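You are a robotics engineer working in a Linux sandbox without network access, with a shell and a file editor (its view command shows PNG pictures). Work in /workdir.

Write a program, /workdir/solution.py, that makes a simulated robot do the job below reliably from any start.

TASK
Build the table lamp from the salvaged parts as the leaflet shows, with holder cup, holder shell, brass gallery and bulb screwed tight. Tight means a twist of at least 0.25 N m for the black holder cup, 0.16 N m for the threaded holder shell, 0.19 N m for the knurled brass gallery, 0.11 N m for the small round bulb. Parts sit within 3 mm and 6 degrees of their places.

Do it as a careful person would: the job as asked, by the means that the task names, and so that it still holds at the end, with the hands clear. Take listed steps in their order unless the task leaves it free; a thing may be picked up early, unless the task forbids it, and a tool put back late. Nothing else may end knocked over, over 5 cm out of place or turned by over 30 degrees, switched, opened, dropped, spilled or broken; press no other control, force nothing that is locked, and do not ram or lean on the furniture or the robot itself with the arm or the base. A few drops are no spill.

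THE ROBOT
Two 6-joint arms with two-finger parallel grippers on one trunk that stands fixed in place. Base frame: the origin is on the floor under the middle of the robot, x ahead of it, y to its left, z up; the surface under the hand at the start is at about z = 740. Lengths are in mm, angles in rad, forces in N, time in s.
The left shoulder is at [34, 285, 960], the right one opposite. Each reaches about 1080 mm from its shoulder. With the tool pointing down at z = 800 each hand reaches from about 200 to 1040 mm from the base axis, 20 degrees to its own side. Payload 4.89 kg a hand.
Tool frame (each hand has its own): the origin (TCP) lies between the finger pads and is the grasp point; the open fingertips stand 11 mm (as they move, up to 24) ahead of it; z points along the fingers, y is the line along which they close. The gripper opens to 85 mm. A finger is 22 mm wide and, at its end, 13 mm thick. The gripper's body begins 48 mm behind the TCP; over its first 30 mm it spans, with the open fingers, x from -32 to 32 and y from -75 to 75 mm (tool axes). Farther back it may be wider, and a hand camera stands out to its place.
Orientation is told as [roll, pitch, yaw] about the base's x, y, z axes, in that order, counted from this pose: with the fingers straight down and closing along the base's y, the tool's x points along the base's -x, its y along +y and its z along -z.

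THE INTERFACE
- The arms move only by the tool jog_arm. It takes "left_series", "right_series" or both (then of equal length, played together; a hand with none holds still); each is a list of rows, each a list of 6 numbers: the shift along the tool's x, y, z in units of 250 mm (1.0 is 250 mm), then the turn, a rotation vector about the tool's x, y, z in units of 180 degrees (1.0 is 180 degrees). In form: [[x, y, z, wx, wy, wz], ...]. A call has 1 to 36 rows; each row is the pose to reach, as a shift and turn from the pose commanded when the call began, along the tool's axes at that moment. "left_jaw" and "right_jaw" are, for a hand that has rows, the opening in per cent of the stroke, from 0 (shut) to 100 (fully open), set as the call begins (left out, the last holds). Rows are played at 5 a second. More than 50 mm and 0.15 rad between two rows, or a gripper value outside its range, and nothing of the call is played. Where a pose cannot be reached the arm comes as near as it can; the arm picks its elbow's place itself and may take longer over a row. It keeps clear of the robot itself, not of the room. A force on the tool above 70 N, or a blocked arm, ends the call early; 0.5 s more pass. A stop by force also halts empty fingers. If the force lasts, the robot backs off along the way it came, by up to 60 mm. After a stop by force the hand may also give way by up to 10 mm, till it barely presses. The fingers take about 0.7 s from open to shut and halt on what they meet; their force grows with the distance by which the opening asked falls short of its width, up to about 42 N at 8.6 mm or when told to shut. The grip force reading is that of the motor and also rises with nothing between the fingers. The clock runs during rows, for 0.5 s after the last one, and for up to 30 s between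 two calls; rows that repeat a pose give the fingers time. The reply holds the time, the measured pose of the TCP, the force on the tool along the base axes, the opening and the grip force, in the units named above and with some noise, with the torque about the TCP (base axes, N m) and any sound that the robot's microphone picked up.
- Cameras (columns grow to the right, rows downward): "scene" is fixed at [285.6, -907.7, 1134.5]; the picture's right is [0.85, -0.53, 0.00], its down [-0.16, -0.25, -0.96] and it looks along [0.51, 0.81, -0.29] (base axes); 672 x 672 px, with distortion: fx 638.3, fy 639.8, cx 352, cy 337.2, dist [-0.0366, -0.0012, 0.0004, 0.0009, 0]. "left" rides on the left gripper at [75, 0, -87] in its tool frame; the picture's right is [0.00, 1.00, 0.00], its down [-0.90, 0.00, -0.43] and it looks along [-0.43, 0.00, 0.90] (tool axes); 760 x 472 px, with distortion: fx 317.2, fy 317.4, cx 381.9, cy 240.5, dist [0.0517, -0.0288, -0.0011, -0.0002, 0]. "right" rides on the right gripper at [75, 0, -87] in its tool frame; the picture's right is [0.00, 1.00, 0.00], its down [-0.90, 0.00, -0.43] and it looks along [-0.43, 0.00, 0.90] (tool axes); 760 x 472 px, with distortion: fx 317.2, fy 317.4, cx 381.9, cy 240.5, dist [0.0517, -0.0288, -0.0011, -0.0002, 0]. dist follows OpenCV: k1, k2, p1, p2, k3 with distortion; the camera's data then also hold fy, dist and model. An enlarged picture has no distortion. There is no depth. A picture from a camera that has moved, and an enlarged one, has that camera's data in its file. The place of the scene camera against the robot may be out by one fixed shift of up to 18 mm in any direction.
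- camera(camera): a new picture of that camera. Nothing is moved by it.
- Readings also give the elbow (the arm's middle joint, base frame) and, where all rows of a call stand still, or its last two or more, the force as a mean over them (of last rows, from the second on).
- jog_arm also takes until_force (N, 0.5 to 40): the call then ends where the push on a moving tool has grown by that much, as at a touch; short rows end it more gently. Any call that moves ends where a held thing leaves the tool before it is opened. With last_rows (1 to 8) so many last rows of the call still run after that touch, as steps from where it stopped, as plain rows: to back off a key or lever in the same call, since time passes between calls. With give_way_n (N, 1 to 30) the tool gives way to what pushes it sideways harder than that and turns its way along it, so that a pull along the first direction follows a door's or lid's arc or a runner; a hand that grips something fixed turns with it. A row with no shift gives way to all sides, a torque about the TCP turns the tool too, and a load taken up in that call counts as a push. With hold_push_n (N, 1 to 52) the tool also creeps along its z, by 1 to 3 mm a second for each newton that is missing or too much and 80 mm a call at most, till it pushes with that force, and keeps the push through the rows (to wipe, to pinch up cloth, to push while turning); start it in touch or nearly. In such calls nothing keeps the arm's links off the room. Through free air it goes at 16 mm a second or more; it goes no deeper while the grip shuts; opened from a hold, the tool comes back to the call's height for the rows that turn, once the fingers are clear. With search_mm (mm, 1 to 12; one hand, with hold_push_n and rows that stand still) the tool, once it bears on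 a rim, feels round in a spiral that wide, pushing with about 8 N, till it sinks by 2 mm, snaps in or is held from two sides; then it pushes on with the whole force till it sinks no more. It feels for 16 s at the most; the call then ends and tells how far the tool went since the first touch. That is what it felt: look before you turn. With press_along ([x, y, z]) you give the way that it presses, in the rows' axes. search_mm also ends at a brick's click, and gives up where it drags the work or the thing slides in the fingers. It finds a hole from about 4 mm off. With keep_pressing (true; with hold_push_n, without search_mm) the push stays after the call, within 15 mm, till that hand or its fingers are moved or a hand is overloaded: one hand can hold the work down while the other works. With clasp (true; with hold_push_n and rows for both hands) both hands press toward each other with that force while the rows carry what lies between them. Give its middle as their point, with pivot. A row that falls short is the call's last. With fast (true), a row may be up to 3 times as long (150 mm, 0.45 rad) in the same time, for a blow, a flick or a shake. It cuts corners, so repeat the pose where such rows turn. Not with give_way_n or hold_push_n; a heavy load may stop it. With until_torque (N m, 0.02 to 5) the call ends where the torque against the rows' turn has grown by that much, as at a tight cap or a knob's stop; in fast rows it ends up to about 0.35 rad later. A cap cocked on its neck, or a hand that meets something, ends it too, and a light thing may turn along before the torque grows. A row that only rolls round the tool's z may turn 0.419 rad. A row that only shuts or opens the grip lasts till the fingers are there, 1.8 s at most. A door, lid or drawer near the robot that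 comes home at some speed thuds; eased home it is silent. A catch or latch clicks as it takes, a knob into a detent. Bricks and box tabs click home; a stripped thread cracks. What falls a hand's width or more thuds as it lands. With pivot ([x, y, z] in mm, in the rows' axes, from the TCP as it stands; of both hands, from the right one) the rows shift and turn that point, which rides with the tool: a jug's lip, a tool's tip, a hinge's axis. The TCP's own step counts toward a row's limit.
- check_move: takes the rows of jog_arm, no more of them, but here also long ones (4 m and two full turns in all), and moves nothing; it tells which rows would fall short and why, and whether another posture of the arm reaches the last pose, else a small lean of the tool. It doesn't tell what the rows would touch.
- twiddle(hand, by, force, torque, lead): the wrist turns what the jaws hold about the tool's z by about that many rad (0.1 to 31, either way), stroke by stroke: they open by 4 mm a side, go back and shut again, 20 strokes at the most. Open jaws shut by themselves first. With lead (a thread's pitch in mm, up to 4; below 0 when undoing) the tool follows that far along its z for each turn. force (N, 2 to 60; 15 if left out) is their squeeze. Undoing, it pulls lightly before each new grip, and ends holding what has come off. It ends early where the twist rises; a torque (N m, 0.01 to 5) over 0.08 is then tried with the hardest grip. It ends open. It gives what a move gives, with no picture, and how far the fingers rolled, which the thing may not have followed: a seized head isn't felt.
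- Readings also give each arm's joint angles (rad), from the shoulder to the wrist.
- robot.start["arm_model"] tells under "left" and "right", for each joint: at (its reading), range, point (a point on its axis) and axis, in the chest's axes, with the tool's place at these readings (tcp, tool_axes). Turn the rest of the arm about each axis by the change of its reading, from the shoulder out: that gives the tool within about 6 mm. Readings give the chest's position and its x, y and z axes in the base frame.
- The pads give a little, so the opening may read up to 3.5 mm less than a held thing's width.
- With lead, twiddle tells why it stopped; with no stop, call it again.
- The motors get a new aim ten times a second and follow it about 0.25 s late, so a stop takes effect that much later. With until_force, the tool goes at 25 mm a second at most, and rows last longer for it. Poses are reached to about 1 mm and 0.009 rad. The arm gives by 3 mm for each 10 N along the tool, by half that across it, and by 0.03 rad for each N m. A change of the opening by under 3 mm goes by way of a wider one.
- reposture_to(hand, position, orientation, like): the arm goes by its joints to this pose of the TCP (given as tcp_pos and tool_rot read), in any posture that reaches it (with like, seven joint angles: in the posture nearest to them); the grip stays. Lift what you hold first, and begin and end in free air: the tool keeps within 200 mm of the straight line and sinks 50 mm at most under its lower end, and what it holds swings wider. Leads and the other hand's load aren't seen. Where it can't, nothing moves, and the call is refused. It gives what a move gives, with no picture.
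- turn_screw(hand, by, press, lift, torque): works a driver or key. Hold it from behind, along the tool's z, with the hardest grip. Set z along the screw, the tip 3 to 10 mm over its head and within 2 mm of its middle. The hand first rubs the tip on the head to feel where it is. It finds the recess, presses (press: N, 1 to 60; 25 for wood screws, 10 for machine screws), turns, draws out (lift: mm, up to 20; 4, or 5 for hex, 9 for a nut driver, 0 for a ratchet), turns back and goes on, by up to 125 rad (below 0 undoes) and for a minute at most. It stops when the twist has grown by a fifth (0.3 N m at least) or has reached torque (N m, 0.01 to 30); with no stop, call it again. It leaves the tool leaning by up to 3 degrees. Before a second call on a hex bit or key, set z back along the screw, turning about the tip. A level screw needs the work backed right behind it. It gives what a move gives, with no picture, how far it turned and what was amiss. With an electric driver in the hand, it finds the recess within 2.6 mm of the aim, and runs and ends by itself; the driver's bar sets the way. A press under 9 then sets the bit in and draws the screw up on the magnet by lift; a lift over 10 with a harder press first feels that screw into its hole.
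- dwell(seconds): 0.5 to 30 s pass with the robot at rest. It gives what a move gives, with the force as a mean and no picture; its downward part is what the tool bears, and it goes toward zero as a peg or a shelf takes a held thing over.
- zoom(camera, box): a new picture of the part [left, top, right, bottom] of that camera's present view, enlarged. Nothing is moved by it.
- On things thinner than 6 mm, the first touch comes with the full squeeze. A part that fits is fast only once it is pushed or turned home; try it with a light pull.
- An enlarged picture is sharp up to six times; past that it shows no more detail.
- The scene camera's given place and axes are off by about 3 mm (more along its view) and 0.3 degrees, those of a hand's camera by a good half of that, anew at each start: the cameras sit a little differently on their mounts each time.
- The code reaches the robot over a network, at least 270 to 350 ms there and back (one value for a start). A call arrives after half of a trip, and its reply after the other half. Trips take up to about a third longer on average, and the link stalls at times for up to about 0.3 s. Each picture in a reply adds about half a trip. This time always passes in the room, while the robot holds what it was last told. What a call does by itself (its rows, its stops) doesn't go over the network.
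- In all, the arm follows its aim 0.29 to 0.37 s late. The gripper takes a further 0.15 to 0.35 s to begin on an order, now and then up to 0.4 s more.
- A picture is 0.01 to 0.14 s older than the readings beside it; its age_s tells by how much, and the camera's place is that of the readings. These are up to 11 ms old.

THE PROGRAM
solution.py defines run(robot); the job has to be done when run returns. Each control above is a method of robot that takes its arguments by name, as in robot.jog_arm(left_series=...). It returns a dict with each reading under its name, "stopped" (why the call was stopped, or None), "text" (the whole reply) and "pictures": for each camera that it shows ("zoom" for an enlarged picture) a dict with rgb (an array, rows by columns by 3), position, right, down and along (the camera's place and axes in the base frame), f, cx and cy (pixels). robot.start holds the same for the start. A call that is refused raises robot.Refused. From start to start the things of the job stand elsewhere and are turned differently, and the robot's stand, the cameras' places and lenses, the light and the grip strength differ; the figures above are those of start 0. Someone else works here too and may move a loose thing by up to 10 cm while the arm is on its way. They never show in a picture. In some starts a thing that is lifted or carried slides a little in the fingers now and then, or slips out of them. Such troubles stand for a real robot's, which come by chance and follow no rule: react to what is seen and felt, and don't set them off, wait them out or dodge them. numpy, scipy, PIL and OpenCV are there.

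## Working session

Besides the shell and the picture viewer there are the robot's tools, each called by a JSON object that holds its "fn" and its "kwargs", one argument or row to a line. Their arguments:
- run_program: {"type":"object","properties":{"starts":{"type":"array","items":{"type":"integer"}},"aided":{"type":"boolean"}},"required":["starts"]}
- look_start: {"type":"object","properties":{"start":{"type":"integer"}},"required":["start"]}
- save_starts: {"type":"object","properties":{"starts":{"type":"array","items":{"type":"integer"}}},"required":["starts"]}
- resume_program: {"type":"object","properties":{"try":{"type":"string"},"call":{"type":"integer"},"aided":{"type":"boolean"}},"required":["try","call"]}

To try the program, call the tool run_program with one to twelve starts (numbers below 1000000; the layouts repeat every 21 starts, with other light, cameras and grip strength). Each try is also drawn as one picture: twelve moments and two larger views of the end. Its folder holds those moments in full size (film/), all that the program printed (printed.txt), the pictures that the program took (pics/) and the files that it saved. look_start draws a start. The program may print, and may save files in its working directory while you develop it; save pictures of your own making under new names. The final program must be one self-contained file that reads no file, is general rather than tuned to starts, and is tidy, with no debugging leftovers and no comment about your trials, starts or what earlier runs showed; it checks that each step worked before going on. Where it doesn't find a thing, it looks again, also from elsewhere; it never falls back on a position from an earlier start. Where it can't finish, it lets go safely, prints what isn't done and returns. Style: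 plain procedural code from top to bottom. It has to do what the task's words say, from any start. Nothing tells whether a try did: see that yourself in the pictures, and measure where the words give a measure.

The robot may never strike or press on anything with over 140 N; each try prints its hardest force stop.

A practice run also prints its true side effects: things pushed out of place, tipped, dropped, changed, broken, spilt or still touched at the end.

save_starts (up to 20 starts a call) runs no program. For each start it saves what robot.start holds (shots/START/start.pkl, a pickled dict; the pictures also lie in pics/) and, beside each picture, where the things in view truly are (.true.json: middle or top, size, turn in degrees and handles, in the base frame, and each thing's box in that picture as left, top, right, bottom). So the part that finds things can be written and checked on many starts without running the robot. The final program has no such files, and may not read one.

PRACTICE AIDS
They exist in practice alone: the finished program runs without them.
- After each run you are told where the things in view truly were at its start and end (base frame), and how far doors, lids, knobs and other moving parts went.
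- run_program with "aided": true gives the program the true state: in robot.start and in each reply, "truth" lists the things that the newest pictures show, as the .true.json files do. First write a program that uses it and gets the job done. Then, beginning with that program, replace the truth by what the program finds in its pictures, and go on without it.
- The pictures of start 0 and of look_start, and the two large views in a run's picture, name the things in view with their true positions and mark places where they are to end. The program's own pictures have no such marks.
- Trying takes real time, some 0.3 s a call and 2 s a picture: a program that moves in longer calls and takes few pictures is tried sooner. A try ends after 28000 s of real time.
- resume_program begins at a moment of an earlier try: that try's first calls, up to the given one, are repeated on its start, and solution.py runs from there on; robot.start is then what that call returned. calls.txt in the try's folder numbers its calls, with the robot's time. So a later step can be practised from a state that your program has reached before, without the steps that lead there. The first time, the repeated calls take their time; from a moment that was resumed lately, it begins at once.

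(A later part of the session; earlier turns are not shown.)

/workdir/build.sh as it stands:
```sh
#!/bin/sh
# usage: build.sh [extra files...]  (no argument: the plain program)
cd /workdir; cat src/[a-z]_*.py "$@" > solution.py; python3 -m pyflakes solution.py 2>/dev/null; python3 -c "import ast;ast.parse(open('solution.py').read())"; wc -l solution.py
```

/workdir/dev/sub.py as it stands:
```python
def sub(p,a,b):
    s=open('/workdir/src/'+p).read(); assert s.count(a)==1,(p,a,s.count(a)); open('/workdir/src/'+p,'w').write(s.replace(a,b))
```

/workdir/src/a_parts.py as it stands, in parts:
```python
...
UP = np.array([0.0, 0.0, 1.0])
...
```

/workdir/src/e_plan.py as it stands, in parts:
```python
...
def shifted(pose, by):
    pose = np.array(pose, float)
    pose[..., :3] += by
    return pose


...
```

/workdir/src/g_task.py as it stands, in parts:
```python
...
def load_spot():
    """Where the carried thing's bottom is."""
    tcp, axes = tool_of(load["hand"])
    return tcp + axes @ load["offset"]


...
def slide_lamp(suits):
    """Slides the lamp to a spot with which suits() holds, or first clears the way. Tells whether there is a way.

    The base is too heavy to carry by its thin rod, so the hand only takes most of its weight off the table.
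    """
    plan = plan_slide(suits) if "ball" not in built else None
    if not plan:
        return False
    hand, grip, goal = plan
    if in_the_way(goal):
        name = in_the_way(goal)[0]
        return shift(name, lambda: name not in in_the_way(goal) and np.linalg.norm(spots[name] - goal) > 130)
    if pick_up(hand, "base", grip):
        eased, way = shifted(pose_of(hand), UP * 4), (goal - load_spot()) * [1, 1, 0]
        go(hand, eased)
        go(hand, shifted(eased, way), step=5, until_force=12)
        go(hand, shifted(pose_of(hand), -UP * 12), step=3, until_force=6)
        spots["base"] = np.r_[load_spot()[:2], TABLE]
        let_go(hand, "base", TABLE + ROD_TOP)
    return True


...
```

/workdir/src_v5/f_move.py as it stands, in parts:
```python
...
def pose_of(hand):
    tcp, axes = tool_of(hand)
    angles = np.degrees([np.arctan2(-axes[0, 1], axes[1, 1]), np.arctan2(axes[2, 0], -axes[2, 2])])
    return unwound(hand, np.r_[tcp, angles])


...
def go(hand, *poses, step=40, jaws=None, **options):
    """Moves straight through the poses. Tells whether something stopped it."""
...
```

```bash
cd /workdir && cat src/d_kin.py dev/instr.py dev/e14.py dev/t6.py dev/sub.py; ls runs | tail -40
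```

```text
# ---------------------------------------------------------------- reach and clearance

SHOULDER_Z, UPPER_ARM, FOREARM, ARM_OFFSET, WRIST_LINK, HAND_LENGTH = 960, 425, 392, 134, 100, 242
ROLL_LIMIT = 168
CAMERA = np.array([75.0, 0.0, -87.0])
CAMERA_AXES = np.array([[0, 1, 0], [-0.903, 0, -0.43], [-0.43, 0, 0.903]])


def tool_axes(pose):
    """The tool's axes as columns, for one pose or many."""
    turn, tilt = np.radians(pose[..., 3]), np.radians(pose[..., 4])
    side = np.stack([-np.sin(turn), np.cos(turn), 0 * turn], -1)
    ahead = np.stack([-np.cos(turn) * np.sin(tilt), -np.sin(turn) * np.sin(tilt), -np.cos(tilt)], -1)
    return np.stack([np.cross(side, ahead), side, ahead], -1)


def shoulder(hand):
    return np.array([60.0, 420.0 * HANDS[hand], SHOULDER_Z])


def arm_at(hand, poses):
    """For each pose: the reach to spare, the last joint's roll, and points along wrist and forearm."""
    axes = tool_axes(poses)
    wrist = poses[..., :3] - HAND_LENGTH * axes[..., 2]
    out = wrist - shoulder(hand)
    heading = np.arctan2(out[..., 1], out[..., 0]) + HANDS[hand] * np.arcsin(
        ARM_OFFSET / np.maximum(np.hypot(out[..., 0], out[..., 1]), ARM_OFFSET))
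    across = np.stack([-np.sin(heading), np.cos(heading), 0 * heading], -1)
    link = np.cross(axes[..., 2], across)
    link /= np.linalg.norm(link, axis=-1, keepdims=True)
    knuckle = wrist - WRIST_LINK * link
    joint = knuckle + HANDS[hand] * ARM_OFFSET * across
    span = np.linalg.norm(joint - shoulder(hand), axis=-1, keepdims=True)
    along = (joint - shoulder(hand)) / span
    bend = np.arccos(np.clip((span ** 2 + FOREARM ** 2 - UPPER_ARM ** 2) / (2 * span * FOREARM), -1, 1))
    to_elbow = np.sin(bend) * np.cross(along, across) - np.cos(bend) * along
    roll = np.degrees(np.arctan2(-(axes[..., 1] * link).sum(-1), -(axes[..., 0] * link).sum(-1)))
    points = [knuckle + 50 * link, knuckle - 15 * link]
    points += [knuckle + (joint - knuckle) * way for way in (0.3, 0.6, 0.9, 1.1)]
    points += [joint + way * to_elbow for way in (70, 140, 210)]
    return np.minimum(UPPER_ARM + FOREARM - span[..., 0], span[..., 0] - 230), roll, np.stack(points, -2)


def hand_balls(gap):
    """Balls [x, y, z, radius] in the tool frame that make up fingers, gripper and camera."""
    tip = fingertip(gap)
    balls = [(0, 0, -84, 36), (0, 0, -125, 45), (0, 0, -170, 42), (0, 0, -215, 44), (0, 0, -255, 46),
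             (84, 0, -106, 22), (55, 0, -122, 14), (-48, 0, -125, 22)]
    for side in (-1, 1):
        balls += [(x, side * (gap / 2 + 6.5), tip - back, 6.5) for x in (-5, 5) for back in (6.5, 18, 30)]
        balls += [(0, side * (gap / 2 + 14), tip - 46, 14), (0, side * (gap / 4 + 37), -62, 18)]
    return np.array(balls)


def clearance(hand, poses, gap, posts, carried=np.zeros((0, 3))):
    """The least distance from hand, arm and carried points (tool frame) to the posts, for each pose.

    Posts are upright cylinders [x, y, radius, top]. The table counts for all but fingers and load.
    It is -100 where a pose is out of reach or too near the other arm.
    """
    balls = np.vstack([hand_balls(gap), np.c_[carried, np.full(len(carried), 3)]])
    spare, roll, arm = arm_at(hand, poses)
    centres = np.concatenate([poses[:, None, :3] + balls[:, :3] @ tool_axes(poses).transpose(0, 2, 1), arm], 1)
    sizes = np.r_[balls[:, 3], np.full(arm.shape[1], 56)]
    beside = cdist(centres[..., :2].reshape(-1, 2), posts[:, :2]).reshape(*centres.shape[:2], -1) - posts[:, 2]
    distance = np.hypot(np.maximum(beside, 0), np.maximum(centres[..., 2:] - posts[:, 3], 0)).min(2, initial=200)
    distance = np.minimum(distance, np.where(sizes > 10, centres[..., 2] - TABLE, 200))
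    allowed = (spare > 6) & (abs(roll) < ROLL_LIMIT) & (HANDS[hand] * centres[..., 1].T > -370).all(0)
    return np.where(allowed, (distance - sizes).min(1), -100)


# ======== development instrumentation ========
import pickle as _pk, time as _time, traceback as _tb
np.set_printoptions(precision=1, suppress=True, linewidth=250)
_NAMES={'cast iron lamp base':'base','brass foot cup':'foot cup','turned oak barrel':'barrel','brown reel insulator':'reel','white porcelain disc':'disc','green glazed ball':'ball','brass neck sleeve':'sleeve','black holder cup':'holder cup','porcelain holder insert':'insert','threaded holder shell':'shell','knurled brass gallery':'gallery','small round bulb':'bulb','cream glass shade':'shade'}
_T={}; _LOG=open('log.txt','w'); _depth=[0]; _n=[0]; _pics=[]; _ctx=[]
def _log(*a): print('%6.1f'%reading.get('time_s',0),' '*_depth[0],*a,file=_LOG,flush=True)
def _tspot(t):
    c=np.array(t['centre'][:2]+[t['foot_top_z'][0]],float)
    if 'base' in t['name']: a=np.radians(t['yaw']+90); c[:2]-=2*np.array([np.cos(a),np.sin(a)])
    return c
def _truth(r):
    for t in r.get('truth',[]):
        n=_NAMES.get(t['name'],t['name']); new=dict(t,spot=_tspot(t)); old=_T.get(n); _T[n]=new
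        if old is not None and (np.linalg.norm(old['spot']-new['spot'])>1.5 or abs(old['tilt']-new['tilt'])>1 or (n=='base' and abs(old['yaw']-new['yaw'])>2)):
            rel=''
            for h in HANDS:
                if np.linalg.norm(tool_of(h)[0]-new['centre'])<70 and gap_of(h)<80: rel=' inhand %s'%((np.array(new['centre'])-tool_of(h)[0])@tool_of(h)[1])
            _log('      T',n,new['spot'],'tilt',new['tilt'],'yaw',new['yaw'],rel)
class _R:
    def __init__(s,r): s.r=r; s.start=r.start; s.Refused=r.Refused
    def __getattr__(s,k):
        f=getattr(s.r,k)
        def call(**a):
            r=f(**a); _n[0]+=1
            if k in('camera','zoom'):
                h=a['camera']; p=r['pictures']['zoom' if k=='zoom' else h]; _log('    #%d'%_n[0],k,h,'pic',len(_pics)); _truth(r)
                if h in HANDS: _pics.append(dict({x:y for x,y in p.items() if x!='rgb'},png=cv2.imencode('.jpg',p['rgb'],[1,97,cv2.IMWRITE_JPEG_SAMPLING_FACTOR,0x111111])[1].tobytes(),hand=h,pose=tool_of(h),gap=gap_of(h),T={n:(t['spot'],t['tilt']) for n,t in _T.items()},ctx=list(_ctx),spots=dict(spots),built=list(built),load=dict(load),time=reading['time_s']))
            elif 'time_s' in r:
                reading.update((x,y) for x,y in r.items() if x!='pictures')
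                h=a.get('hand') or ('left' if 'left_series' in a else 'right')
                o=' '.join('%s=%s'%(x[:11],round(y,2)) for x,y in a.items() if isinstance(y,(int,float)))
                snd=' '.join(str(y) for x,y in r.items() if 'sound' in x or 'hear' in x or 'since' in x)
                _log('    #%d'%_n[0],h[0],len(a.get(h+'_series',[])),o,pose_of(h),'F',np.array(r[h+'_force']),'Tz',r[h+'_torque'][2],'gap',gap_of(h),(r['stopped'] or '')[-60:],snd); _truth(r)
            return r
        return call
def _short(x):
    if isinstance(x,dict): return '{..}' if 'rgb' in x else '{'+', '.join('%s %s'%(k,_short(v)) for k,v in x.items())+'}'
    if isinstance(x,(list,tuple)): return '('+', '.join(_short(v) for v in x)+')'
    return '%.2f'%x if isinstance(x,float) else str(x)
def _wrap(name):
    f=globals()[name]
    def g(*a,**k):
        if name=='fit_posture' and _ctx[-1][0]=='find_parts':
            return f(*a,**k)
        _log('>',name,_short(a)[:150],_short(k)[:60] if k else '',_short(load) if name in('put_on','lower_onto_lamp') else ''); _depth[0]+=1; _ctx.append((name,)+tuple(x for x in a if isinstance(x,str)))
        try: r=f(*a,**k)
        except Exception as e:
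            if not hasattr(e,'logged'): e.logged=1; _log('EXC',repr(e),'' if isinstance(e,RuntimeError) else _tb.format_exc())
            raise
        finally: _depth[0]-=1; _ctx.pop()
        if r is not None: _log('<',name,_short(r)[:500])
        return r
    globals()[name]=g
for _f in 'survey pick_up put_on measure_load lower_onto_lamp screw_tight still_there fetch let_go find_parts set_down shift slide_lamp plan_slide plan_shift make_way seen_on_lamp make_safe stand_up fit_posture plan_righting close_on'.split():
    if _f in globals(): _wrap(_f)
_fit=fit_outline
def fit_outline(name,views,spot,*a,**k):
    r=_fit(name,views,spot,*a,**k)
    if not (_ctx and _ctx[-1][0] in('find_parts','fit_posture')): _log('    fit',name,r[0],'moved',r[0]-spot,'share %.2f'%r[1],'ERR %s'%(r[0]-_T[name]['spot']) if name in _T else '')
    return r
_run=run
def run(r):
    t=_time.time()
    try:
        note(r.start); _truth(r.start); _run(_R(r))
    except BaseException as e:
        _log(_tb.format_exc()); print('EXC',repr(e)[:200])
    _pk.dump(dict(pics=_pics,mount=mount_error,tint=table_tint,clutter=clutter),open('dbg.pkl','wb'))
    import resource; print('MB',resource.getrusage(0).ru_maxrss//1024,'built',len(built),'sim %.0f real %.0f'%(reading['time_s'],_time.time()-t))


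# ======== experiment: slide the lamp, bare and with parts on it, at each tilt ========
def _exp(r):
    global robot
    robot=r; note(r.start); keep_at(need,*PARTS)
    keep_at(advance,'foot cup'); keep_at(advance,'barrel')
    for tilt in (35,0,50):
        here=spots['base'].copy(); PARTS['base']['tilts']=(tilt,)
        def far(): return np.linalg.norm(spots['base']-here)>55 and spots['base'][0]<850
        def step():
            need('base'); return far() or not slide_lamp(far)
        keep_at(step); look('left'); print(tilt,spots['base']-here,'err',spots['base']-_T['base']['spot'])
    park()
_run=_exp
# planner on the surveyed layouts, with the real clutter; with a number: that many random layouts on each table
import tv
from tv import *
reading.update(left_tcp_pos=[480,480,1100],right_tcp_pos=[480,-480,1100],left_tool_rot=[0,0,0],right_tool_rot=[0,0,0],left_finger_gap=85,right_finger_gap=85)
P={h:parking(h) for h in HANDS}; tv.pose_of=lambda h:P[h].copy()
def go(hand,*poses,jaws=None,**k):
    for p in steps_through([P[hand],*poses],20)[::2]:
        if load.get('hand')==hand and p[0]<front[0]: out.append('OFFTABLE'); break
    P[hand]=unwound(hand,poses[-1]); 
    if jaws: reading[hand+'_finger_gap']=jaws
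    return False
def set_jaws(hand,gap): reading[hand+'_finger_gap']=gap or PARTS[cur[0]]['width']
cur=[0]; front=[0]
def still(name,view): cur[0]=name; return True
def lower():
    P[load['hand']][2]-=load_spot()[2]-TABLE-PARTS[load['name']]['seat']; out.append('%s:%s%d'%(load['name'][:4],load['hand'][0],load['tilt'])); return True
_sd=tv.set_down
def set_down(places):
    n=load['name']; old=load_spot(); t='<%s %s%d'%(n,load['hand'][0],load['tilt']); _sd(places); out.append(t+' %s>'%(spots[n]-old)[:2].round())
tv.go=go; tv.set_jaws=set_jaws; tv.still_there=still; tv.look=lambda *a:0; tv.measure_load=lambda:0; tv.lower_onto_lamp=lower; tv.set_down=set_down
_lg=tv.let_go
def let_go(hand,name,level):
    if name=='base': out.append('<slide %s%d %s>'%(hand[0],load['tilt'],spots['base'][:2].round()))
    _lg(hand,name,level)
tv.let_go=let_go
tv.stand_up=lambda n:doubtful.discard(n)
tv.tool_of=lambda h:(P[h][:3].copy(),tool_axes(P[h])); tv.fit_outline=lambda n,v,s,*a,**k:(s,1); tv.survey=lambda o:0
def screw(name):
    m,hand=plan_screwing(name,spots['base']); part=PARTS[name]
    over = holding_pose(grip_offset(name,0), spots["base"] + UP * (part["rest"] + height(name) + 12 - part["tips"][0]), 0, 0); over[3] = 160 - arm_at(hand, over)[1]
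    travel(hand,over); out.append('(%s%.0f)'%(hand[0],m))
    if m<0: raise LookupError('screw')
tv.screw_tight=screw; tv.seen_on_lamp=lambda n:True
def cell_of(spot): return tuple(np.clip(np.round((spot[:2] - GRID[0, 0]) / CELL), 0, np.array(GRID.shape[:2]) - 1).astype(int))
N=int(sys.argv[1]); rng=np.random.default_rng(int(sys.argv[2]))
for s in map(int,sys.argv[3:]):
    if s in STARTS: V,T=load_survey(s); calibrate_cameras(V,dict(T))
    else: D=loadrun([d for d in sorted(glob.glob('../runs/01[348]_*')+glob.glob('../runs/020_*')) if int(d.split('start')[1])%21==s][-1]); V=[vw(p) for p in D['pics'][:10]]; T={NAMES[k]:tspot(t) for k,t in truth(s).items() if k in NAMES}
    spots.clear(); spots.update(T); map_clutter(V); front[0]=GRID[(table_room>0).any(1).argmax(),0,0]-16
    for k in range(N+1):
        spots.clear(); built.clear(); load.clear(); out=[]; t=time.time(); slow=0; doubtful.clear()
        if k==0: spots.update(T)
        else:
            while 1:
                spots['base']=T['base']+[rng.uniform(-30,70),rng.uniform(-60,60),0]
                if table_room[cell_of(spots['base'])]>70: break
            for n in list(PARTS)[1:]:
                while 1:
                    p=np.array([rng.uniform(front[0]+35,front[0]+400),T['base'][1]+rng.uniform(-450,450),TABLE])
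                    if table_room[cell_of(p)]>radius(n)+5 and all(np.linalg.norm(p-q)>radius(n)+radius(m)+32 for m,q in spots.items()) and np.hypot(p[0]-34,abs(p[1])-285)<1080: break
                spots[n]=p
        for h in HANDS: P[h]=parking(h)
        try:
            for n in list(PARTS)[1:]:
                for _ in range(12):
                    t1=time.time(); done=advance(n); slow=max(slow,time.time()-t1)
                    if done: break
                else: raise LookupError('loop')
        except Exception as e: out.append('FAIL %r %s'%(e,spots.get(n)))
        print(s,k,' '.join(o for o in out if o[0] in '<F'),'%.0fs (step %.0f)'%(time.time()-t,slow),flush=True)
def sub(p,a,b):
    s=open('/workdir/src/'+p).read(); assert s.count(a)==1,(p,a,s.count(a)); open('/workdir/src/'+p,'w').write(s.replace(a,b))
019_start134
019_start135
019_start136
019_start137
020_start138
020_start139
020_start140
020_start141
020_start142
020_start143
020_start144
020_start145
021_start210
021_start211
021_start212
021_start213
021_start214
021_start215
021_start216
021_start217
021_start218
021_start219
021_start220
021_start221
022_start222
022_start223
022_start224
022_start225
022_start226
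022_start227
022_start228
022_start229
022_start230
022_start4205
022_start4210
022_start4219
023_start217
023_start220
023_start226
023_start4205
```

```bash
cd /workdir && grep -n -A14 "> close_on.*base" runs/023_start4205/log.txt | cut -c1-200 | head -60
```

```text
91: 132.2     > close_on (left, base, [854.6  55.8 876.3 -60.    0. ], [854.6  55.8 740. ])  
92- 135.6          #47 l 2 until_force=8 [853.9  57.  878.2 -60.2  -0.2] F [-0.2 -0.9 -0.7] Tz -0.01 gap 27.8  
93- 136.9          #48 l 1  [855.3  55.7 877.2 -59.7   0.3] F [-0.4  0.1  0.4] Tz 0.03 gap 27.8  
94- 138.5          #49 l 1 left_jaw=0.0 [854.5  54.9 877.  -59.7   0.3] F [-3.1  0.3  0.8] Tz -0.01 gap 9.7  
95- 138.5     < close_on True
96- 138.5    < pick_up True
97- 139.8        #50 l 1  [854.6  54.9 877.  -59.7   0.4] F [-3.6 -0.7 -7.1] Tz 0.02 gap 9.7  
98- 142.9        #51 l 9 until_force=12 [818.2  72.7 878.9 -59.7   0.2] F [-1.1  0.2 -2.7] Tz 0.04 gap 9.7 ose now lies on the row's line, as far along as the tool got 
99- 142.9          T base [818.9  73.  740. ] tilt 0 yaw -4.0  inhand [ 1.4  1.4 62.9]
100- 144.4        #52 l 4 until_force=6 [818.4  72.8 878.9 -59.7   0.3] F [0.4 0.1 0.9] Tz 0.01 gap 9.7 ose now lies on the row's line, as far along as the tool got 
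101- 144.4    > let_go (left, base, 892.00)  
102- 146.0         #53 l 1 left_jaw=25.41 [818.3  71.8 878.9 -59.7   0.3] F [ 0.  -0.7 -0.7] Tz 0.04 gap 21.4  
103- 147.4         #54 l 2  [819.2  72.4 917.6 -59.7   0.3] F [ 0.2 -0.7  0.4] Tz -0.01 gap 21.4  
104- 147.4   < slide_lamp True
105- 147.4  > fetch (foot cup)  
--
240: 260.5    > close_on (left, base, [820.6  78.1 874.2  80.   35. ], [819.8  73.2 740. ])  
241- 263.5         #117 l 2 until_force=8 [819.8  77.1 877.   80.1  35.3] F [ 0.  -1.   0.4] Tz -0.02 gap 27.4  
242- 264.8         #118 l 1  [820.3  78.4 874.1  80.   35. ] F [-0.1  0.7  0.6] Tz -0.02 gap 27.4  
243- 266.6         #119 l 1 left_jaw=0.0 [819.3  78.5 874.1  80.1  35. ] F [-3.5  0.   0.5] Tz 0.0 gap 9.5  
244- 266.6    < close_on True
245- 266.6   < pick_up True
246- 267.8       #120 l 1  [819.5  78.4 874.2  79.9  34.9] F [-6.   0.9 -6.1] Tz -0.09 gap 9.5  
247- 270.6       #121 l 12 until_force=12 [840.2  44.4 879.2  80.   35.2] F [ 3.5 -4.4 -6.1] Tz 0.02 gap 9.5 ose now lies on the row's line, as far along as the tool got 
248- 270.6         T base [840.  39. 739.] tilt 1 yaw 0.0  inhand [-33.1   0.3  52.8]
249- 270.6         T foot cup [841.  38. 763.] tilt 1 yaw 129.0 
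250- 270.6         T barrel [841.  38. 775.] tilt 1 yaw -105.0 
251- 272.2       #122 l 4 until_force=6 [840.3  44.8 878.7  80.   35. ] F [ 2.5 -2.3 -9.7] Tz -0.03 gap 9.5 ose now lies on the row's line, as far along as the tool got 
252- 272.2         T foot cup [840.  39. 762.] tilt 1 yaw 129.0 
253- 272.2         T barrel [840.  39. 774.] tilt 1 yaw -105.0 
254- 272.2   > let_go (left, base, 892.00)  
--
274: 283.0    > close_on (left, base, [842.6  44.6 874.2  80.   35. ], [841.7  39.8 740. ])  
275- 286.2         #131 l 2 until_force=8 [842.9  44.8 875.3  80.   34.9] F [-0.6 -0.2 -0.3] Tz -0.02 gap 27.4  
276- 287.4         #132 l 1  [842.4  44.1 874.5  80.   35. ] F [ 0.7  0.6 -0.3] Tz -0.03 gap 27.4  
277- 289.2         #133 l 1 left_jaw=0.0 [841.3  44.3 874.5  80.   35. ] F [-3.4  1.1  0.8] Tz -0.02 gap 9.7  
278- 289.2    < close_on True
279- 289.2   < pick_up True
280- 290.4       #134 l 1  [841.4  44.3 874.5  80.   34.8] F [-2.4  2.2 -7.5] Tz -0.01 gap 9.7  
281- 292.3       #135 l 4 until_force=12 [849.1  27.1 880.   79.9  35.1] F [  0.6   2.3 -11.2] Tz -0.04 gap 9.7  
282- 292.3         T base [849.  24. 740.] tilt 0 yaw 0.0  inhand [-35.9   0.1  53. ]
283- 292.3         T foot cup [849.  23. 762.] tilt 0 yaw 129.0 
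284- 292.3         T barrel [848.  23. 774.] tilt 0 yaw -104.0 
285- 294.3       #136 l 4 until_force=6 [849.1  27.3 880.   80.   35.4] F [-1.7  2.8 -5.8] Tz 0.0 gap 9.7 ose now lies on the row's line, as far along as the tool got 
286- 294.3   > let_go (left, base, 892.00)  
287- 296.3        #137 l 1 left_jaw=25.41 [849.1  27.2 880.3  79.9  35.4] F [-0.1 -0.1  0.4] Tz 0.02 gap 21.4  
288- 297.9        #138 l 3  [853.   53.6 916.5  79.9  35.2] F [ 0.1  0.8 -0.5] Tz 0.03 gap 21.4  
--
306: 304.7    > close_on (left, base, [849.7  24.3 876.3  80.    0. ], [849.7  24.3 740. ])  
307- 308.1         #145 l 2 until_force=8 [848.5  26.4 879.7  80.   -0.2] F [-0.4  0.2  1.3] Tz 0.0 gap 27.9  
308- 309.3         #146 l 1  [849.3  23.5 876.7  80.   -0.2] F [ 0.5 -0.4  1.3] Tz -0.01 gap 27.9  
309- 310.6         #147 l 1  [850.7  23.9 875.9  80.5   0.3] F [ 0.3 -0.1  0.9] Tz -0.01 gap 27.9  
310- 311.9         #148 l 1  [849.9  24.2 875.6  79.9  -0.2] F [ 0.1  0.4 -0.5] Tz -0.01 gap 27.9  
311- 313.7         #149 l 1 left_jaw=0.0 [848.7  24.4 875.7  79.9  -0.2] F [-3.1  1.1  0.5] Tz -0.02 gap 9.3  
312- 313.7    < close_on True
313- 313.7   < pick_up True
314- 314.9       #150 l 1  [848.8  24.4 875.7  79.9  -0.3] F [-2.1  0.7 -5.8] Tz 0.0 gap 9.3  
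315- 316.9       #151 l 12 until_force=12 [832.5  34.9 877.4  79.9  -0.3] F [-7.6  3.7 -3.5] Tz -0.02 gap 9.3 ose now lies on the row's line, as far along as the tool got 
316- 316.9         T base [832.  35. 740.] tilt 1 yaw 1.0  inhand [-1.7  0.6 60.4]
317- 316.9         T foot cup [831.  34. 762.] tilt 1 yaw 130.0 
```

```bash
cd /workdir && python3 - <<'E'
exec(open('dev/sub.py').read())
sub('g_task.py','''    The base is too heavy to carry by its thin rod, so the hand only takes most of its weight off the table.
''','''    The base is heavy for a grip on its thin rod, so the hand takes its weight but hardly lifts it off the table.
''')
sub('g_task.py','''        eased, way = shifted(pose_of(hand), UP * 4), (goal - load_spot()) * [1, 1, 0]
        go(hand, eased)
        go(hand, shifted(eased, way), step=5, until_force=12)
        go(hand, shifted(pose_of(hand), -UP * 12), step=3, until_force=6)
''','''        eased, way = shifted(pose_of(hand), UP * 8), (goal - load_spot()) * [1, 1, 0]
        go(hand, eased, step=4)
        go(hand, shifted(eased, way), step=6)
        go(hand, shifted(pose_of(hand), -UP * 18), step=3, until_force=8)
''')
E
./build.sh dev/instr.py dev/e14.py
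```

```text
1368 solution.py
```

{"fn": "run_program", "kwargs": {
  "starts": [4205,220,226,217],
  "aided": true
}}

```text
start 4205: the program ran to its end; ended at 349 s after 169 calls; force stops 0; side effects: none; picture: runs/024_start4205/film.png
truly, at the start (base frame, mm): cast iron lamp base middle [854.0, 57.0, 816.0], turned -10.0 degrees; brass foot cup middle [851.0, 322.0, 746.0], turned 125.0 degrees; turned oak barrel middle [841.0, -173.0, 752.0], turned -110.0 degrees; brown reel insulator middle [634.0, 414.0, 754.0], turned -46.0 degrees; white porcelain disc middle [667.0, -149.0, 747.0], turned 23.0 degrees; green glazed ball middle [738.0, 71.0, 754.0], turned 90.0 degrees; brass neck sleeve middle [692.0, 324.0, 747.0], turned 124.0 degrees; porcelain holder insert middle [597.0, -18.0, 753.0], turned 64.0 degrees; cream glass shade middle [709.0, -308.0, 780.0], turned -50.0 degrees; black holder cup middle [916.0, -78.0, 754.0], turned -162.0 degrees; threaded holder shell middle [675.0, 146.0, 759.0], turned -170.0 degrees; knurled brass gallery middle [818.0, -93.0, 748.0], turned 13.0 degrees; small round bulb middle [693.0, 253.0, 776.0], turned 27.0 degrees
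truly, at the end (base frame, mm): cast iron lamp base middle [770.0, 26.0, 816.0], turned 14.0 degrees; brass foot cup middle [770.0, 23.0, 768.0], turned 143.0 degrees; turned oak barrel middle [770.0, 23.0, 786.0], turned -95.0 degrees; brown reel insulator middle [634.0, 414.0, 754.0], turned -46.0 degrees; white porcelain disc middle [667.0, -149.0, 747.0], turned 23.0 degrees; green glazed ball middle [679.0, 80.0, 754.0], turned 30.0 degrees; brass neck sleeve middle [692.0, 324.0, 747.0], turned 124.0 degrees; porcelain holder insert middle [597.0, -18.0, 753.0], turned 64.0 degrees; cream glass shade middle [709.0, -308.0, 780.0], turned -50.0 degrees; black holder cup middle [916.0, -78.0, 754.0], turned -162.0 degrees; threaded holder shell middle [675.0, 146.0, 759.0], turned -170.0 degrees; knurled brass gallery middle [818.0, -93.0, 748.0], turned 13.0 degrees; small round bulb middle [693.0, 253.0, 776.0], turned 27.0 degrees
35 [-36.4 -46.2  -0. ] err [-0.4  1.   0. ]
0 [46.6 30.3  0. ] err [3.  3.4 0. ]
50 [-61.6 -31.7   0. ] err [-0.9 -1.4  0. ]
MB 165 built 2 sim 348 real 415

start 220: the program ran to its end; ended at 306 s after 143 calls; force stops 0; side effects: none; picture: runs/024_start220/film.png
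truly, at the start (base frame, mm): cast iron lamp base middle [823.0, 47.0, 816.0], turned 11.0 degrees; brass foot cup middle [652.0, 117.0, 746.0], turned -104.0 degrees; turned oak barrel middle [680.0, -168.0, 752.0], turned 87.0 degrees; brown reel insulator middle [835.0, 185.0, 754.0], turned -137.0 degrees; white porcelain disc middle [807.0, -301.0, 747.0], turned -53.0 degrees; green glazed ball middle [739.0, 245.0, 754.0], turned 178.0 degrees; brass neck sleeve middle [888.0, 314.0, 747.0], turned -148.0 degrees; porcelain holder insert middle [718.0, -245.0, 753.0], turned -2.0 degrees; cream glass shade middle [890.0, -278.0, 780.0], turned -65.0 degrees; black holder cup middle [914.0, -86.0, 754.0], turned 29.0 degrees; threaded holder shell middle [680.0, 355.0, 759.0], turned 73.0 degrees; knurled brass gallery middle [695.0, -19.0, 748.0], turned -75.0 degrees; small round bulb middle [966.0, 92.0, 776.0], turned 138.0 degrees
truly, at the end (base frame, mm): cast iron lamp base middle [847.0, 8.0, 816.0], turned -5.0 degrees; brass foot cup middle [846.0, 7.0, 768.0], turned -131.0 degrees; turned oak barrel middle [846.0, 6.0, 786.0], turned 73.0 degrees; brown reel insulator middle [835.0, 185.0, 754.0], turned -137.0 degrees; white porcelain disc middle [807.0, -301.0, 747.0], turned -53.0 degrees; green glazed ball middle [739.0, 245.0, 754.0], turned 178.0 degrees; brass neck sleeve middle [888.0, 314.0, 747.0], turned -148.0 degrees; porcelain holder insert middle [718.0, -245.0, 753.0], turned -2.0 degrees; cream glass shade middle [890.0, -278.0, 780.0], turned -65.0 degrees; black holder cup middle [914.0, -86.0, 754.0], turned 29.0 degrees; threaded holder shell middle [680.0, 355.0, 759.0], turned 73.0 degrees; knurled brass gallery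 middle [695.0, -19.0, 748.0], turned -75.0 degrees; small round bulb middle [966.0, 92.0, 776.0], turned 138.0 degrees
35 [45.4 31.7 -0. ] err [1.3 2.6 0. ]
0 [-46.7 -33.2   0. ] err [0.5 0.4 0. ]
50 [ 46.2 -32.6   0. ] err [0.  0.8 0. ]
MB 153 built 2 sim 306 real 369

start 226: the program ran to its end; ended at 300 s after 147 calls; force stops 0; side effects: none; picture: runs/024_start226/film.png
truly, at the start (base frame, mm): cast iron lamp base middle [881.0, -97.0, 816.0], turned 33.0 degrees; brass foot cup middle [871.0, 288.0, 746.0], turned -91.0 degrees; turned oak barrel middle [795.0, -427.0, 752.0], turned -175.0 degrees; brown reel insulator middle [746.0, 68.0, 754.0], turned -58.0 degrees; white porcelain disc middle [791.0, -310.0, 747.0], turned -8.0 degrees; green glazed ball middle [808.0, 181.0, 754.0], turned 63.0 degrees; brass neck sleeve middle [931.0, 223.0, 747.0], turned 155.0 degrees; porcelain holder insert middle [1091.0, -368.0, 753.0], turned 161.0 degrees; cream glass shade middle [854.0, -537.0, 780.0], turned 43.0 degrees; black holder cup middle [738.0, -65.0, 754.0], turned -86.0 degrees; threaded holder shell middle [733.0, 253.0, 759.0], turned -66.0 degrees; knurled brass gallery middle [970.0, -256.0, 748.0], turned -90.0 degrees; small round bulb middle [982.0, 134.0, 776.0], turned 139.0 degrees
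truly, at the end (base frame, mm): cast iron lamp base middle [814.0, -146.0, 816.0], turned 41.0 degrees; brass foot cup middle [815.0, -147.0, 768.0], turned -88.0 degrees; turned oak barrel middle [815.0, -148.0, 786.0], turned -154.0 degrees; brown reel insulator middle [746.0, 68.0, 754.0], turned -58.0 degrees; white porcelain disc middle [791.0, -310.0, 747.0], turned -8.0 degrees; green glazed ball middle [808.0, 181.0, 754.0], turned 63.0 degrees; brass neck sleeve middle [931.0, 223.0, 747.0], turned 155.0 degrees; porcelain holder insert middle [1091.0, -368.0, 753.0], turned 161.0 degrees; cream glass shade middle [854.0, -537.0, 780.0], turned 43.0 degrees; black holder cup middle [738.0, -65.0, 754.0], turned -86.0 degrees; threaded holder shell middle [733.0, 253.0, 759.0], turned -66.0 degrees; knurled brass gallery middle [970.0, -256.0, 748.0], turned -90.0 degrees; small round bulb middle [982.0, 134.0, 776.0], turned 139.0 degrees
35 [13.6 62.3 -0. ] err [0.7 0.6 0. ]
0 [  1.1 -62.1   0. ] err [ 0.8 -1.6  0. ]
50 [-31.8 -47.6   0. ] err [ 2.  -3.1  0. ]
MB 154 built 2 sim 300 real 364

start 217: the program ran to its end; ended at 348 s after 165 calls; force stops 0; side effects: none; picture: runs/024_start217/film.png
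truly, at the start (base frame, mm): cast iron lamp base middle [856.0, 96.0, 816.0], turned -77.0 degrees; brass foot cup middle [749.0, 244.0, 746.0], turned -141.0 degrees; turned oak barrel middle [704.0, -227.0, 752.0], turned -141.0 degrees; brown reel insulator middle [892.0, 435.0, 754.0], turned -87.0 degrees; white porcelain disc middle [1024.0, 24.0, 747.0], turned -51.0 degrees; green glazed ball middle [1025.0, -69.0, 754.0], turned -136.0 degrees; brass neck sleeve middle [729.0, -43.0, 747.0], turned 51.0 degrees; porcelain holder insert middle [861.0, -229.0, 753.0], turned 80.0 degrees; cream glass shade middle [928.0, -85.0, 780.0], turned -22.0 degrees; black holder cup middle [793.0, -308.0, 754.0], turned -20.0 degrees; threaded holder shell middle [735.0, 363.0, 759.0], turned 22.0 degrees; knurled brass gallery middle [790.0, -177.0, 748.0], turned -4.0 degrees; small round bulb middle [927.0, 258.0, 776.0], turned -118.0 degrees; wooden bulb stand middle [980.0, 190.0, 751.0], turned -90.0 degrees
truly, at the end (base frame, mm): cast iron lamp base middle [818.0, 233.0, 816.0], turned -78.0 degrees; brass foot cup middle [816.0, 233.0, 768.0], turned -166.0 degrees; turned oak barrel middle [816.0, 232.0, 786.0], turned -93.0 degrees; brown reel insulator middle [892.0, 435.0, 754.0], turned -87.0 degrees; white porcelain disc middle [1024.0, 24.0, 747.0], turned -51.0 degrees; green glazed ball middle [1025.0, -69.0, 754.0], turned -136.0 degrees; brass neck sleeve middle [729.0, -43.0, 747.0], turned 51.0 degrees; porcelain holder insert middle [861.0, -229.0, 753.0], turned 80.0 degrees; cream glass shade middle [928.0, -85.0, 780.0], turned -22.0 degrees; black holder cup middle [793.0, -308.0, 754.0], turned -20.0 degrees; threaded holder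 shell middle [735.0, 363.0, 759.0], turned 22.0 degrees; knurled brass gallery middle [790.0, -177.0, 748.0], turned -4.0 degrees; small round bulb middle [927.0, 258.0, 776.0], turned -118.0 degrees
35 [-32.3  48.   -0. ] err [ 0.8 -0.5  0. ]
0 [47.8 32.7  0. ] err [1.6 0.1 0. ]
50 [-33.7  47.1   0. ] err [-0.1 -0.8  0. ]
MB 157 built 2 sim 348 real 403
```

```bash
cd /workdir && for s in 4205 220 226 217; do echo == $s; awk '/> close_on .*base/{f=1} /< slide_lamp/{f=0} f' runs/024_start$s/log.txt | grep -E "T base|close_on \(|until_force=8 .*gap 9|#[0-9]+ [lr] [0-9]+  .*gap 9|EXC" | sed -E 's/ +/ /g; s/ose now lies.*/STOP/' | cut -c1-120; done
```

```text
== 4205
 132.9 > close_on (left, base, [854.6 55.7 876.3 -60. 0. ], [854.6 55.7 740. ]) 
 141.3 #52 l 2 [854.2 55.9 877.5 -59.9 -0.1] F [ 0. 0.7 -14. ] Tz 0.03 gap 9.3 
 143.8 #53 l 7 [817. 73. 891. -59.9 -0.3] F [ 2.3 -1.5 -10.8] Tz 0.02 gap 9.3 
 143.8 T base [818.8 72. 739. ] tilt 1 yaw -5.0 
 145.4 #54 l 6 until_force=8 [818.5 71.8 890.3 -60.4 -0.2] F [ 2.7 -0.9 -12.8] Tz 0.02 gap 9.3 STOP
 251.0 > close_on (left, base, [823.3 75.3 874.2 60. 35. ], [820.8 71.1 740. ]) 
 259.1 #115 l 2 [823.7 75.7 877.4 60. 35. ] F [ 0.3 0.8 -14.7] Tz 0.03 gap 9.6 
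 259.1 T base [820.9 70. 743. ] tilt 0 yaw -4.0 inhand [-29.7 0.7 50.5]
 262.4 #116 l 11 [787.4 29.2 887.5 59.9 35.3] F [ -0.7 -1.1 -16.8] Tz 0.01 gap 9.6 
 262.4 T base [784.9 24. 751. ] tilt 0 yaw -3.0 inhand [-31.7 0.7 51.7]
 264.3 #117 l 6 until_force=8 [787.6 28.1 881.8 59.8 35.2] F [ -1.3 0. -12.2] Tz -0.06 gap 9.6 STOP
 264.3 T base [785. 23. 740.] tilt 0 yaw 0.0 inhand [-34.7 0.4 56.1]
 275.1 > close_on (left, base, [785.7 23.3 876.3 60. 0. ], [785.7 23.3 740. ]) 
 283.0 #129 l 2 [786.4 22.9 879. 59.8 -0. ] F [ -1.9 -0.8 -11.5] Tz 0.0 gap 9.9 
 283.0 T base [785.1 21. 740. ] tilt 0 yaw 2.0 inhand [ 0.6 1.3 63. ]
 286.0 #130 l 10 [831.4 56.3 889.1 59.9 -0. ] F [ -2.1 -2.3 -10.6] Tz 0.0 gap 9.9 
 286.0 T base [829.2 52. 739. ] tilt 1 yaw 6.0 
 287.7 #131 l 6 until_force=8 [831.1 55.3 888.8 59.9 0.1] F [ -2.3 -2.2 -10. ] Tz 0.0 gap 9.9 STOP
 287.7 T base [828.2 51. 740. ] tilt 1 yaw 6.0 
 296.7 > close_on (left, base, [835.1 65.2 872. 70. 50. ], [831.2 54.4 740. ]) 
 307.0 #144 l 2 [835. 64.2 873.9 70.1 49.3] F [ -0.3 0.1 -15.1] Tz 0.0 gap 9.4 
 307.0 T base [829.2 49. 741. ] tilt 0 yaw 6.0 inhand [-33.7 1. 48.1]
 310.1 #145 l 10 [789.5 37. 885.6 69.7 50. ] F [ -1.2 -0.3 -15.6] Tz 0.02 gap 9.4 
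 310.1 T base [784.5 23.1 740. ] tilt 1 yaw 14.0 inhand [-44.1 1.2 54.2]
 311.6 #146 l 6 until_force=8 [790.2 37.7 885.5 69.7 50. ] F [ -0.2 2.1 -10.4] Tz -0.02 gap 9.4 STOP
 322.5 > close_on (left, base, [790.1 36.4 872. 70. 50. ], [786.2 25.6 740. ]) 
 333.8 #161 l 2 [788.9 35.8 875.9 69.7 49.6] F [ -0.2 0.8 -14.9] Tz -0.03 gap 9.6 
 335.5 #162 l 3 [773.4 34.6 880.2 69.7 49.9] F [ 2.1 0.8 -12.8] Tz 0.04 gap 9.6 
 335.5 T base [769.5 24.1 740. ] tilt 0 yaw 14.0 inhand [-42.9 1.4 48.7]
 337.4 #163 l 6 until_force=8 [774. 34.7 880.3 69.8 50.6] F [-0.3 0.1 -1.8] Tz 0.0 gap 9.6 STOP
== 220
 98.3 > close_on (left, base, [823.2 46.2 876.3 0. 0. ], [823.2 46.2 740. ]) 
 105.9 #37 l 2 [823.5 45.6 877.9 -0.4 0.5] F [ -1.4 0.5 -12.5] Tz 0.0 gap 9.6 
 107.8 #38 l 5 [800.1 40. 885.8 -0.4 0.1] F [ -0.4 0.1 -14.3] Tz 0.0 gap 9.6 
 107.8 T base [801.4 40. 740. ] tilt 0 yaw 11.0 inhand [-1. 2. 69.8]
 109.7 #39 l 6 until_force=8 [800.1 40. 886. -0.4 0. ] F [-2.5 -0.1 -4.9] Tz 0.01 gap 9.6 STOP
 231.4 > close_on (left, base, [ 799.2 37. 874.2 -120. 35. ], [801.6 41.3 740. ]) 
 239.5 #103 l 2 [ 799.2 38. 877. -119.6 34.6] F [ -0.5 -0.1 -13.7] Tz 0.08 gap 9.7 
 243.3 #104 l 10 [ 845.2 67.8 888.5 -120.1 35.1] F [ -0.1 -0.1 -15.6] Tz 0.0 gap 9.7 
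 243.3 T base [846.1 70. 740. ] tilt 0 yaw 4.0 
 244.8 #105 l 6 until_force=8 [ 845. 68. 888.9 -120.1 35.2] F [ 1.2 0.3 -13. ] Tz 0.01 gap 9.7 STOP
 257.1 > close_on (left, base, [ 847.5 72.3 876.3 -120. 0. ], [847.5 72.3 740. ]) 
 265.5 #119 l 2 [ 847.4 72.6 879.4 -119.9 -0.2] F [ 1.1 0. -13.1] Tz -0.01 gap 9.6 
 268.4 T base [800.2 39. 740. ] tilt 1 yaw 5.0 
 270.0 #121 l 6 until_force=8 [ 800.2 39.7 889.9 -119.9 -0.3] F [-0.4 -0.5 -9.9] Tz 0.01 gap 9.4 STOP
 278.8 > close_on (left, base, [ 793.3 30.6 872. -130. 50. ], [800.7 39.4 740. ]) 
 288.8 #134 l 2 [ 794.2 31.8 874.8 -130. 50. ] F [ -0.1 -0.2 -15.4] Tz 0.0 gap 9.6 
 291.7 #135 l 10 [ 839.9 -2.1 884.3 -129.9 50.3] F [ -2.1 2.4 -12.2] Tz 0.0 gap 9.6 
 291.7 T base [846.8 6. 740. ] tilt 0 yaw -5.0 inhand [-44.7 -0.9 53.1]
 293.3 #136 l 6 until_force=8 [ 839.7 -1.8 884.1 -129.8 50.3] F [ -0.6 -0.1 -11. ] Tz 0.02 gap 9.6 STOP
== 226
 93.1 > close_on (right, base, [ 882.8 -99.4 876.3 -130. 0. ], [882.8 -99.4 740. ]) 
 100.2 #36 r 2 [ 883.3 -101.4 878.4 -130. -0.3] F [ -0.2 -0.1 -15.5] Tz -0.01 gap 9.5 
 100.2 T base [ 883.1 -101.7 742. ] tilt 0 yaw 34.0 inhand [ 0.5 -2. 60.4]
 103.0 #37 r 9 [ 832.4 -101.9 889.3 -129.9 0.4] F [ 0.6 1.2 -14.9] Tz 0.01 gap 9.5 
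 103.0 T base [ 833.3 -100.5 740. ] tilt 0 yaw 40.0 
 104.5 #38 r 6 until_force=8 [ 832.5 -102.8 889.9 -130. 0.4] F [ -0.8 -0.6 -10.7] Tz 0.01 gap 9.5 STOP
 230.6 > close_on (right, base, [831.4 -98.4 874.2 120. 35. ], [ 833.9 -102.6 740. ]) 
 237.8 #109 r 2 [830.8 -99. 876.1 120.3 34.7] F [ 1.8 0.1 -15.2] Tz -0.01 gap 9.5 
 240.9 #110 r 11 [845.6 -36.9 885.6 120.3 35.2] F [ -1.1 -2.1 -12.4] Tz 0.05 gap 9.5 
 240.9 T base [847.3 -41.5 740. ] tilt 0 yaw 42.0 inhand [-37.8 1.3 58.5]
 242.4 #111 r 6 until_force=8 [845.5 -37. 885.7 120.3 35.2] F [ -2.7 -2.4 -11.2] Tz -0.01 gap 9.5 STOP
 253.7 > close_on (right, base, [847.6 -42.5 876.3 120. 0. ], [847.6 -42.5 740. ]) 
 260.8 #124 r 2 [847.9 -42.1 879. 120. 0.3] F [ -1. -0.2 -13.6] Tz -0.01 gap 9.1 
 263.9 #125 r 11 [ 848.6 -104.5 888.4 120.1 0.1] F [-1.1 1.8 -8.2] Tz -0.02 gap 9.1 
 263.9 T base [ 847.4 -101.5 740. ] tilt 1 yaw 43.0 
 265.5 #126 r 6 until_force=8 [ 849.1 -103.3 888.2 120.1 0.1] F [-1.2 0.1 -8.6] Tz 0.05 gap 9.1 STOP
 274.0 > close_on (right, base, [843.4 -93.1 872. 120. 50. ], [ 849.1 -103.1 740. ]) 
 285.8 #139 r 10 [ 811. -140.4 885.2 119.8 49.8] F [ 0.5 -0.2 -13.2] Tz 0.04 gap 9.5 
 285.8 T base [ 815.3 -147.5 740. ] tilt 0 yaw 41.0 inhand [-48.7 0.4 49.5]
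 287.3 #140 r 6 until_force=8 [ 811. -140.4 885.7 119.9 50. ] F [ 3.4 -1.4 -9.9] Tz 0.07 gap 9.5 STOP
== 217
 99.6 > close_on (left, base, [853.6 95.7 876.3 0. 0. ], [853.6 95.7 740. ]) 
 108.7 #39 l 2 [853.1 95.4 878.4 -0. 0.3] F [ -0.4 0.4 -16.1] Tz 0.0 gap 9.8 
 108.7 T base [854. 95.6 742. ] tilt 0 yaw -78.0 inhand [-3.2 0.4 60.4]
 110.5 #40 l 4 [831.4 104.5 890. 0. 0. ] F [ 0.6 0.4 -16. ] Tz 0.05 gap 9.8 
 110.5 T base [832. 104.6 753. ] tilt 0 yaw -78.0 inhand [-2.6 0.7 60. ]
 112.8 #41 l 6 until_force=8 [832.6 104.4 876.4 0.1 -0.2] F [ 3.4 -0.3 -8.7] Tz 0.04 gap 9.8 
 112.8 T base [833. 104.6 740. ] tilt 0 yaw -78.0 inhand [-2.2 0.7 60.4]
 260.4 > close_on (right, base, [828.9 106.4 874.2 160. 35. ], [833.5 104.8 740. ]) 
 269.7 #125 r 2 [831.2 106.6 877.4 160. 34.9] F [ 0.2 -0.4 -15.7] Tz 0.01 gap 9.5 
 269.7 T base [835. 105.6 743. ] tilt 0 yaw -78.0 inhand [-28.8 -1.5 51.1]
 273.6 #126 r 10 [796.2 154.9 888.3 159.8 35.4] F [ -0.3 0. -17. ] Tz -0.02 gap 9.5 
 273.6 T base [801. 153.6 754. ] tilt 0 yaw -78.0 inhand [-28.3 -1.6 51.4]
 276.1 #127 r 6 until_force=8 [796.1 153.8 874.5 159.9 35.6] F [ 1. 1.5 -13.5] Tz 0.07 gap 9.5 STOP
 276.1 T base [801.1 152.6 740. ] tilt 0 yaw -77.0 inhand [-28.5 -1.5 51.5]
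 298.0 > close_on (left, base, [801.3 152.7 876.3 0. 0. ], [801.3 152.7 740. ]) 
 305.2 #142 l 2 [800.9 151.4 877.8 -0.3 0.2] F [ -0.4 0.1 -16.5] Tz -0.01 gap 9.7 
 305.2 T base [800. 151.6 742. ] tilt 0 yaw -78.0 inhand [-1.3 0.6 59.8]
 308.1 #143 l 10 [848.4 184.4 889.3 -0.3 -0.4] F [ -0.5 1.7 -16.1] Tz 0.0 gap 9.7 
 308.1 T base [848. 184.6 753. ] tilt 0 yaw -78.0 inhand [-1.2 0.7 60.3]
 310.6 #144 l 6 until_force=8 [848.6 185. 876.3 -0.3 -0.5] F [ -0.6 0.2 -13.2] Tz -0.01 gap 9.7 STOP
 310.6 T base [848. 184.6 740. ] tilt 0 yaw -78.0 inhand [-0.9 0.1 60.3]
 322.6 > close_on (left, base, [853.6 195.5 872. 70. 50. ], [849.7 184.7 740. ]) 
 331.1 #157 l 2 [853.7 195. 874.9 70.2 49.6] F [ -0.7 -0.4 -15.8] Tz 0.01 gap 9.9 
 331.1 T base [850. 183.6 743. ] tilt 0 yaw -78.0 inhand [-35.5 -1.9 44.5]
 334.1 #158 l 10 [820.7 243.3 884.4 69.9 50.1] F [ 0.3 -0.4 -16.3] Tz 0.04 gap 9.9 
 334.1 T base [816. 231.6 752. ] tilt 0 yaw -78.0 inhand [-35.1 -1.3 44.4]
 336.4 #159 l 6 until_force=8 [820.3 243.6 871.9 69.9 50.2] F [ -0.9 -1.3 -14. ] Tz -0.04 gap 9.9 STOP
 336.4 T base [816. 231.6 740. ] tilt 0 yaw -78.0 inhand [-35.5 -1.8 44.8]
```

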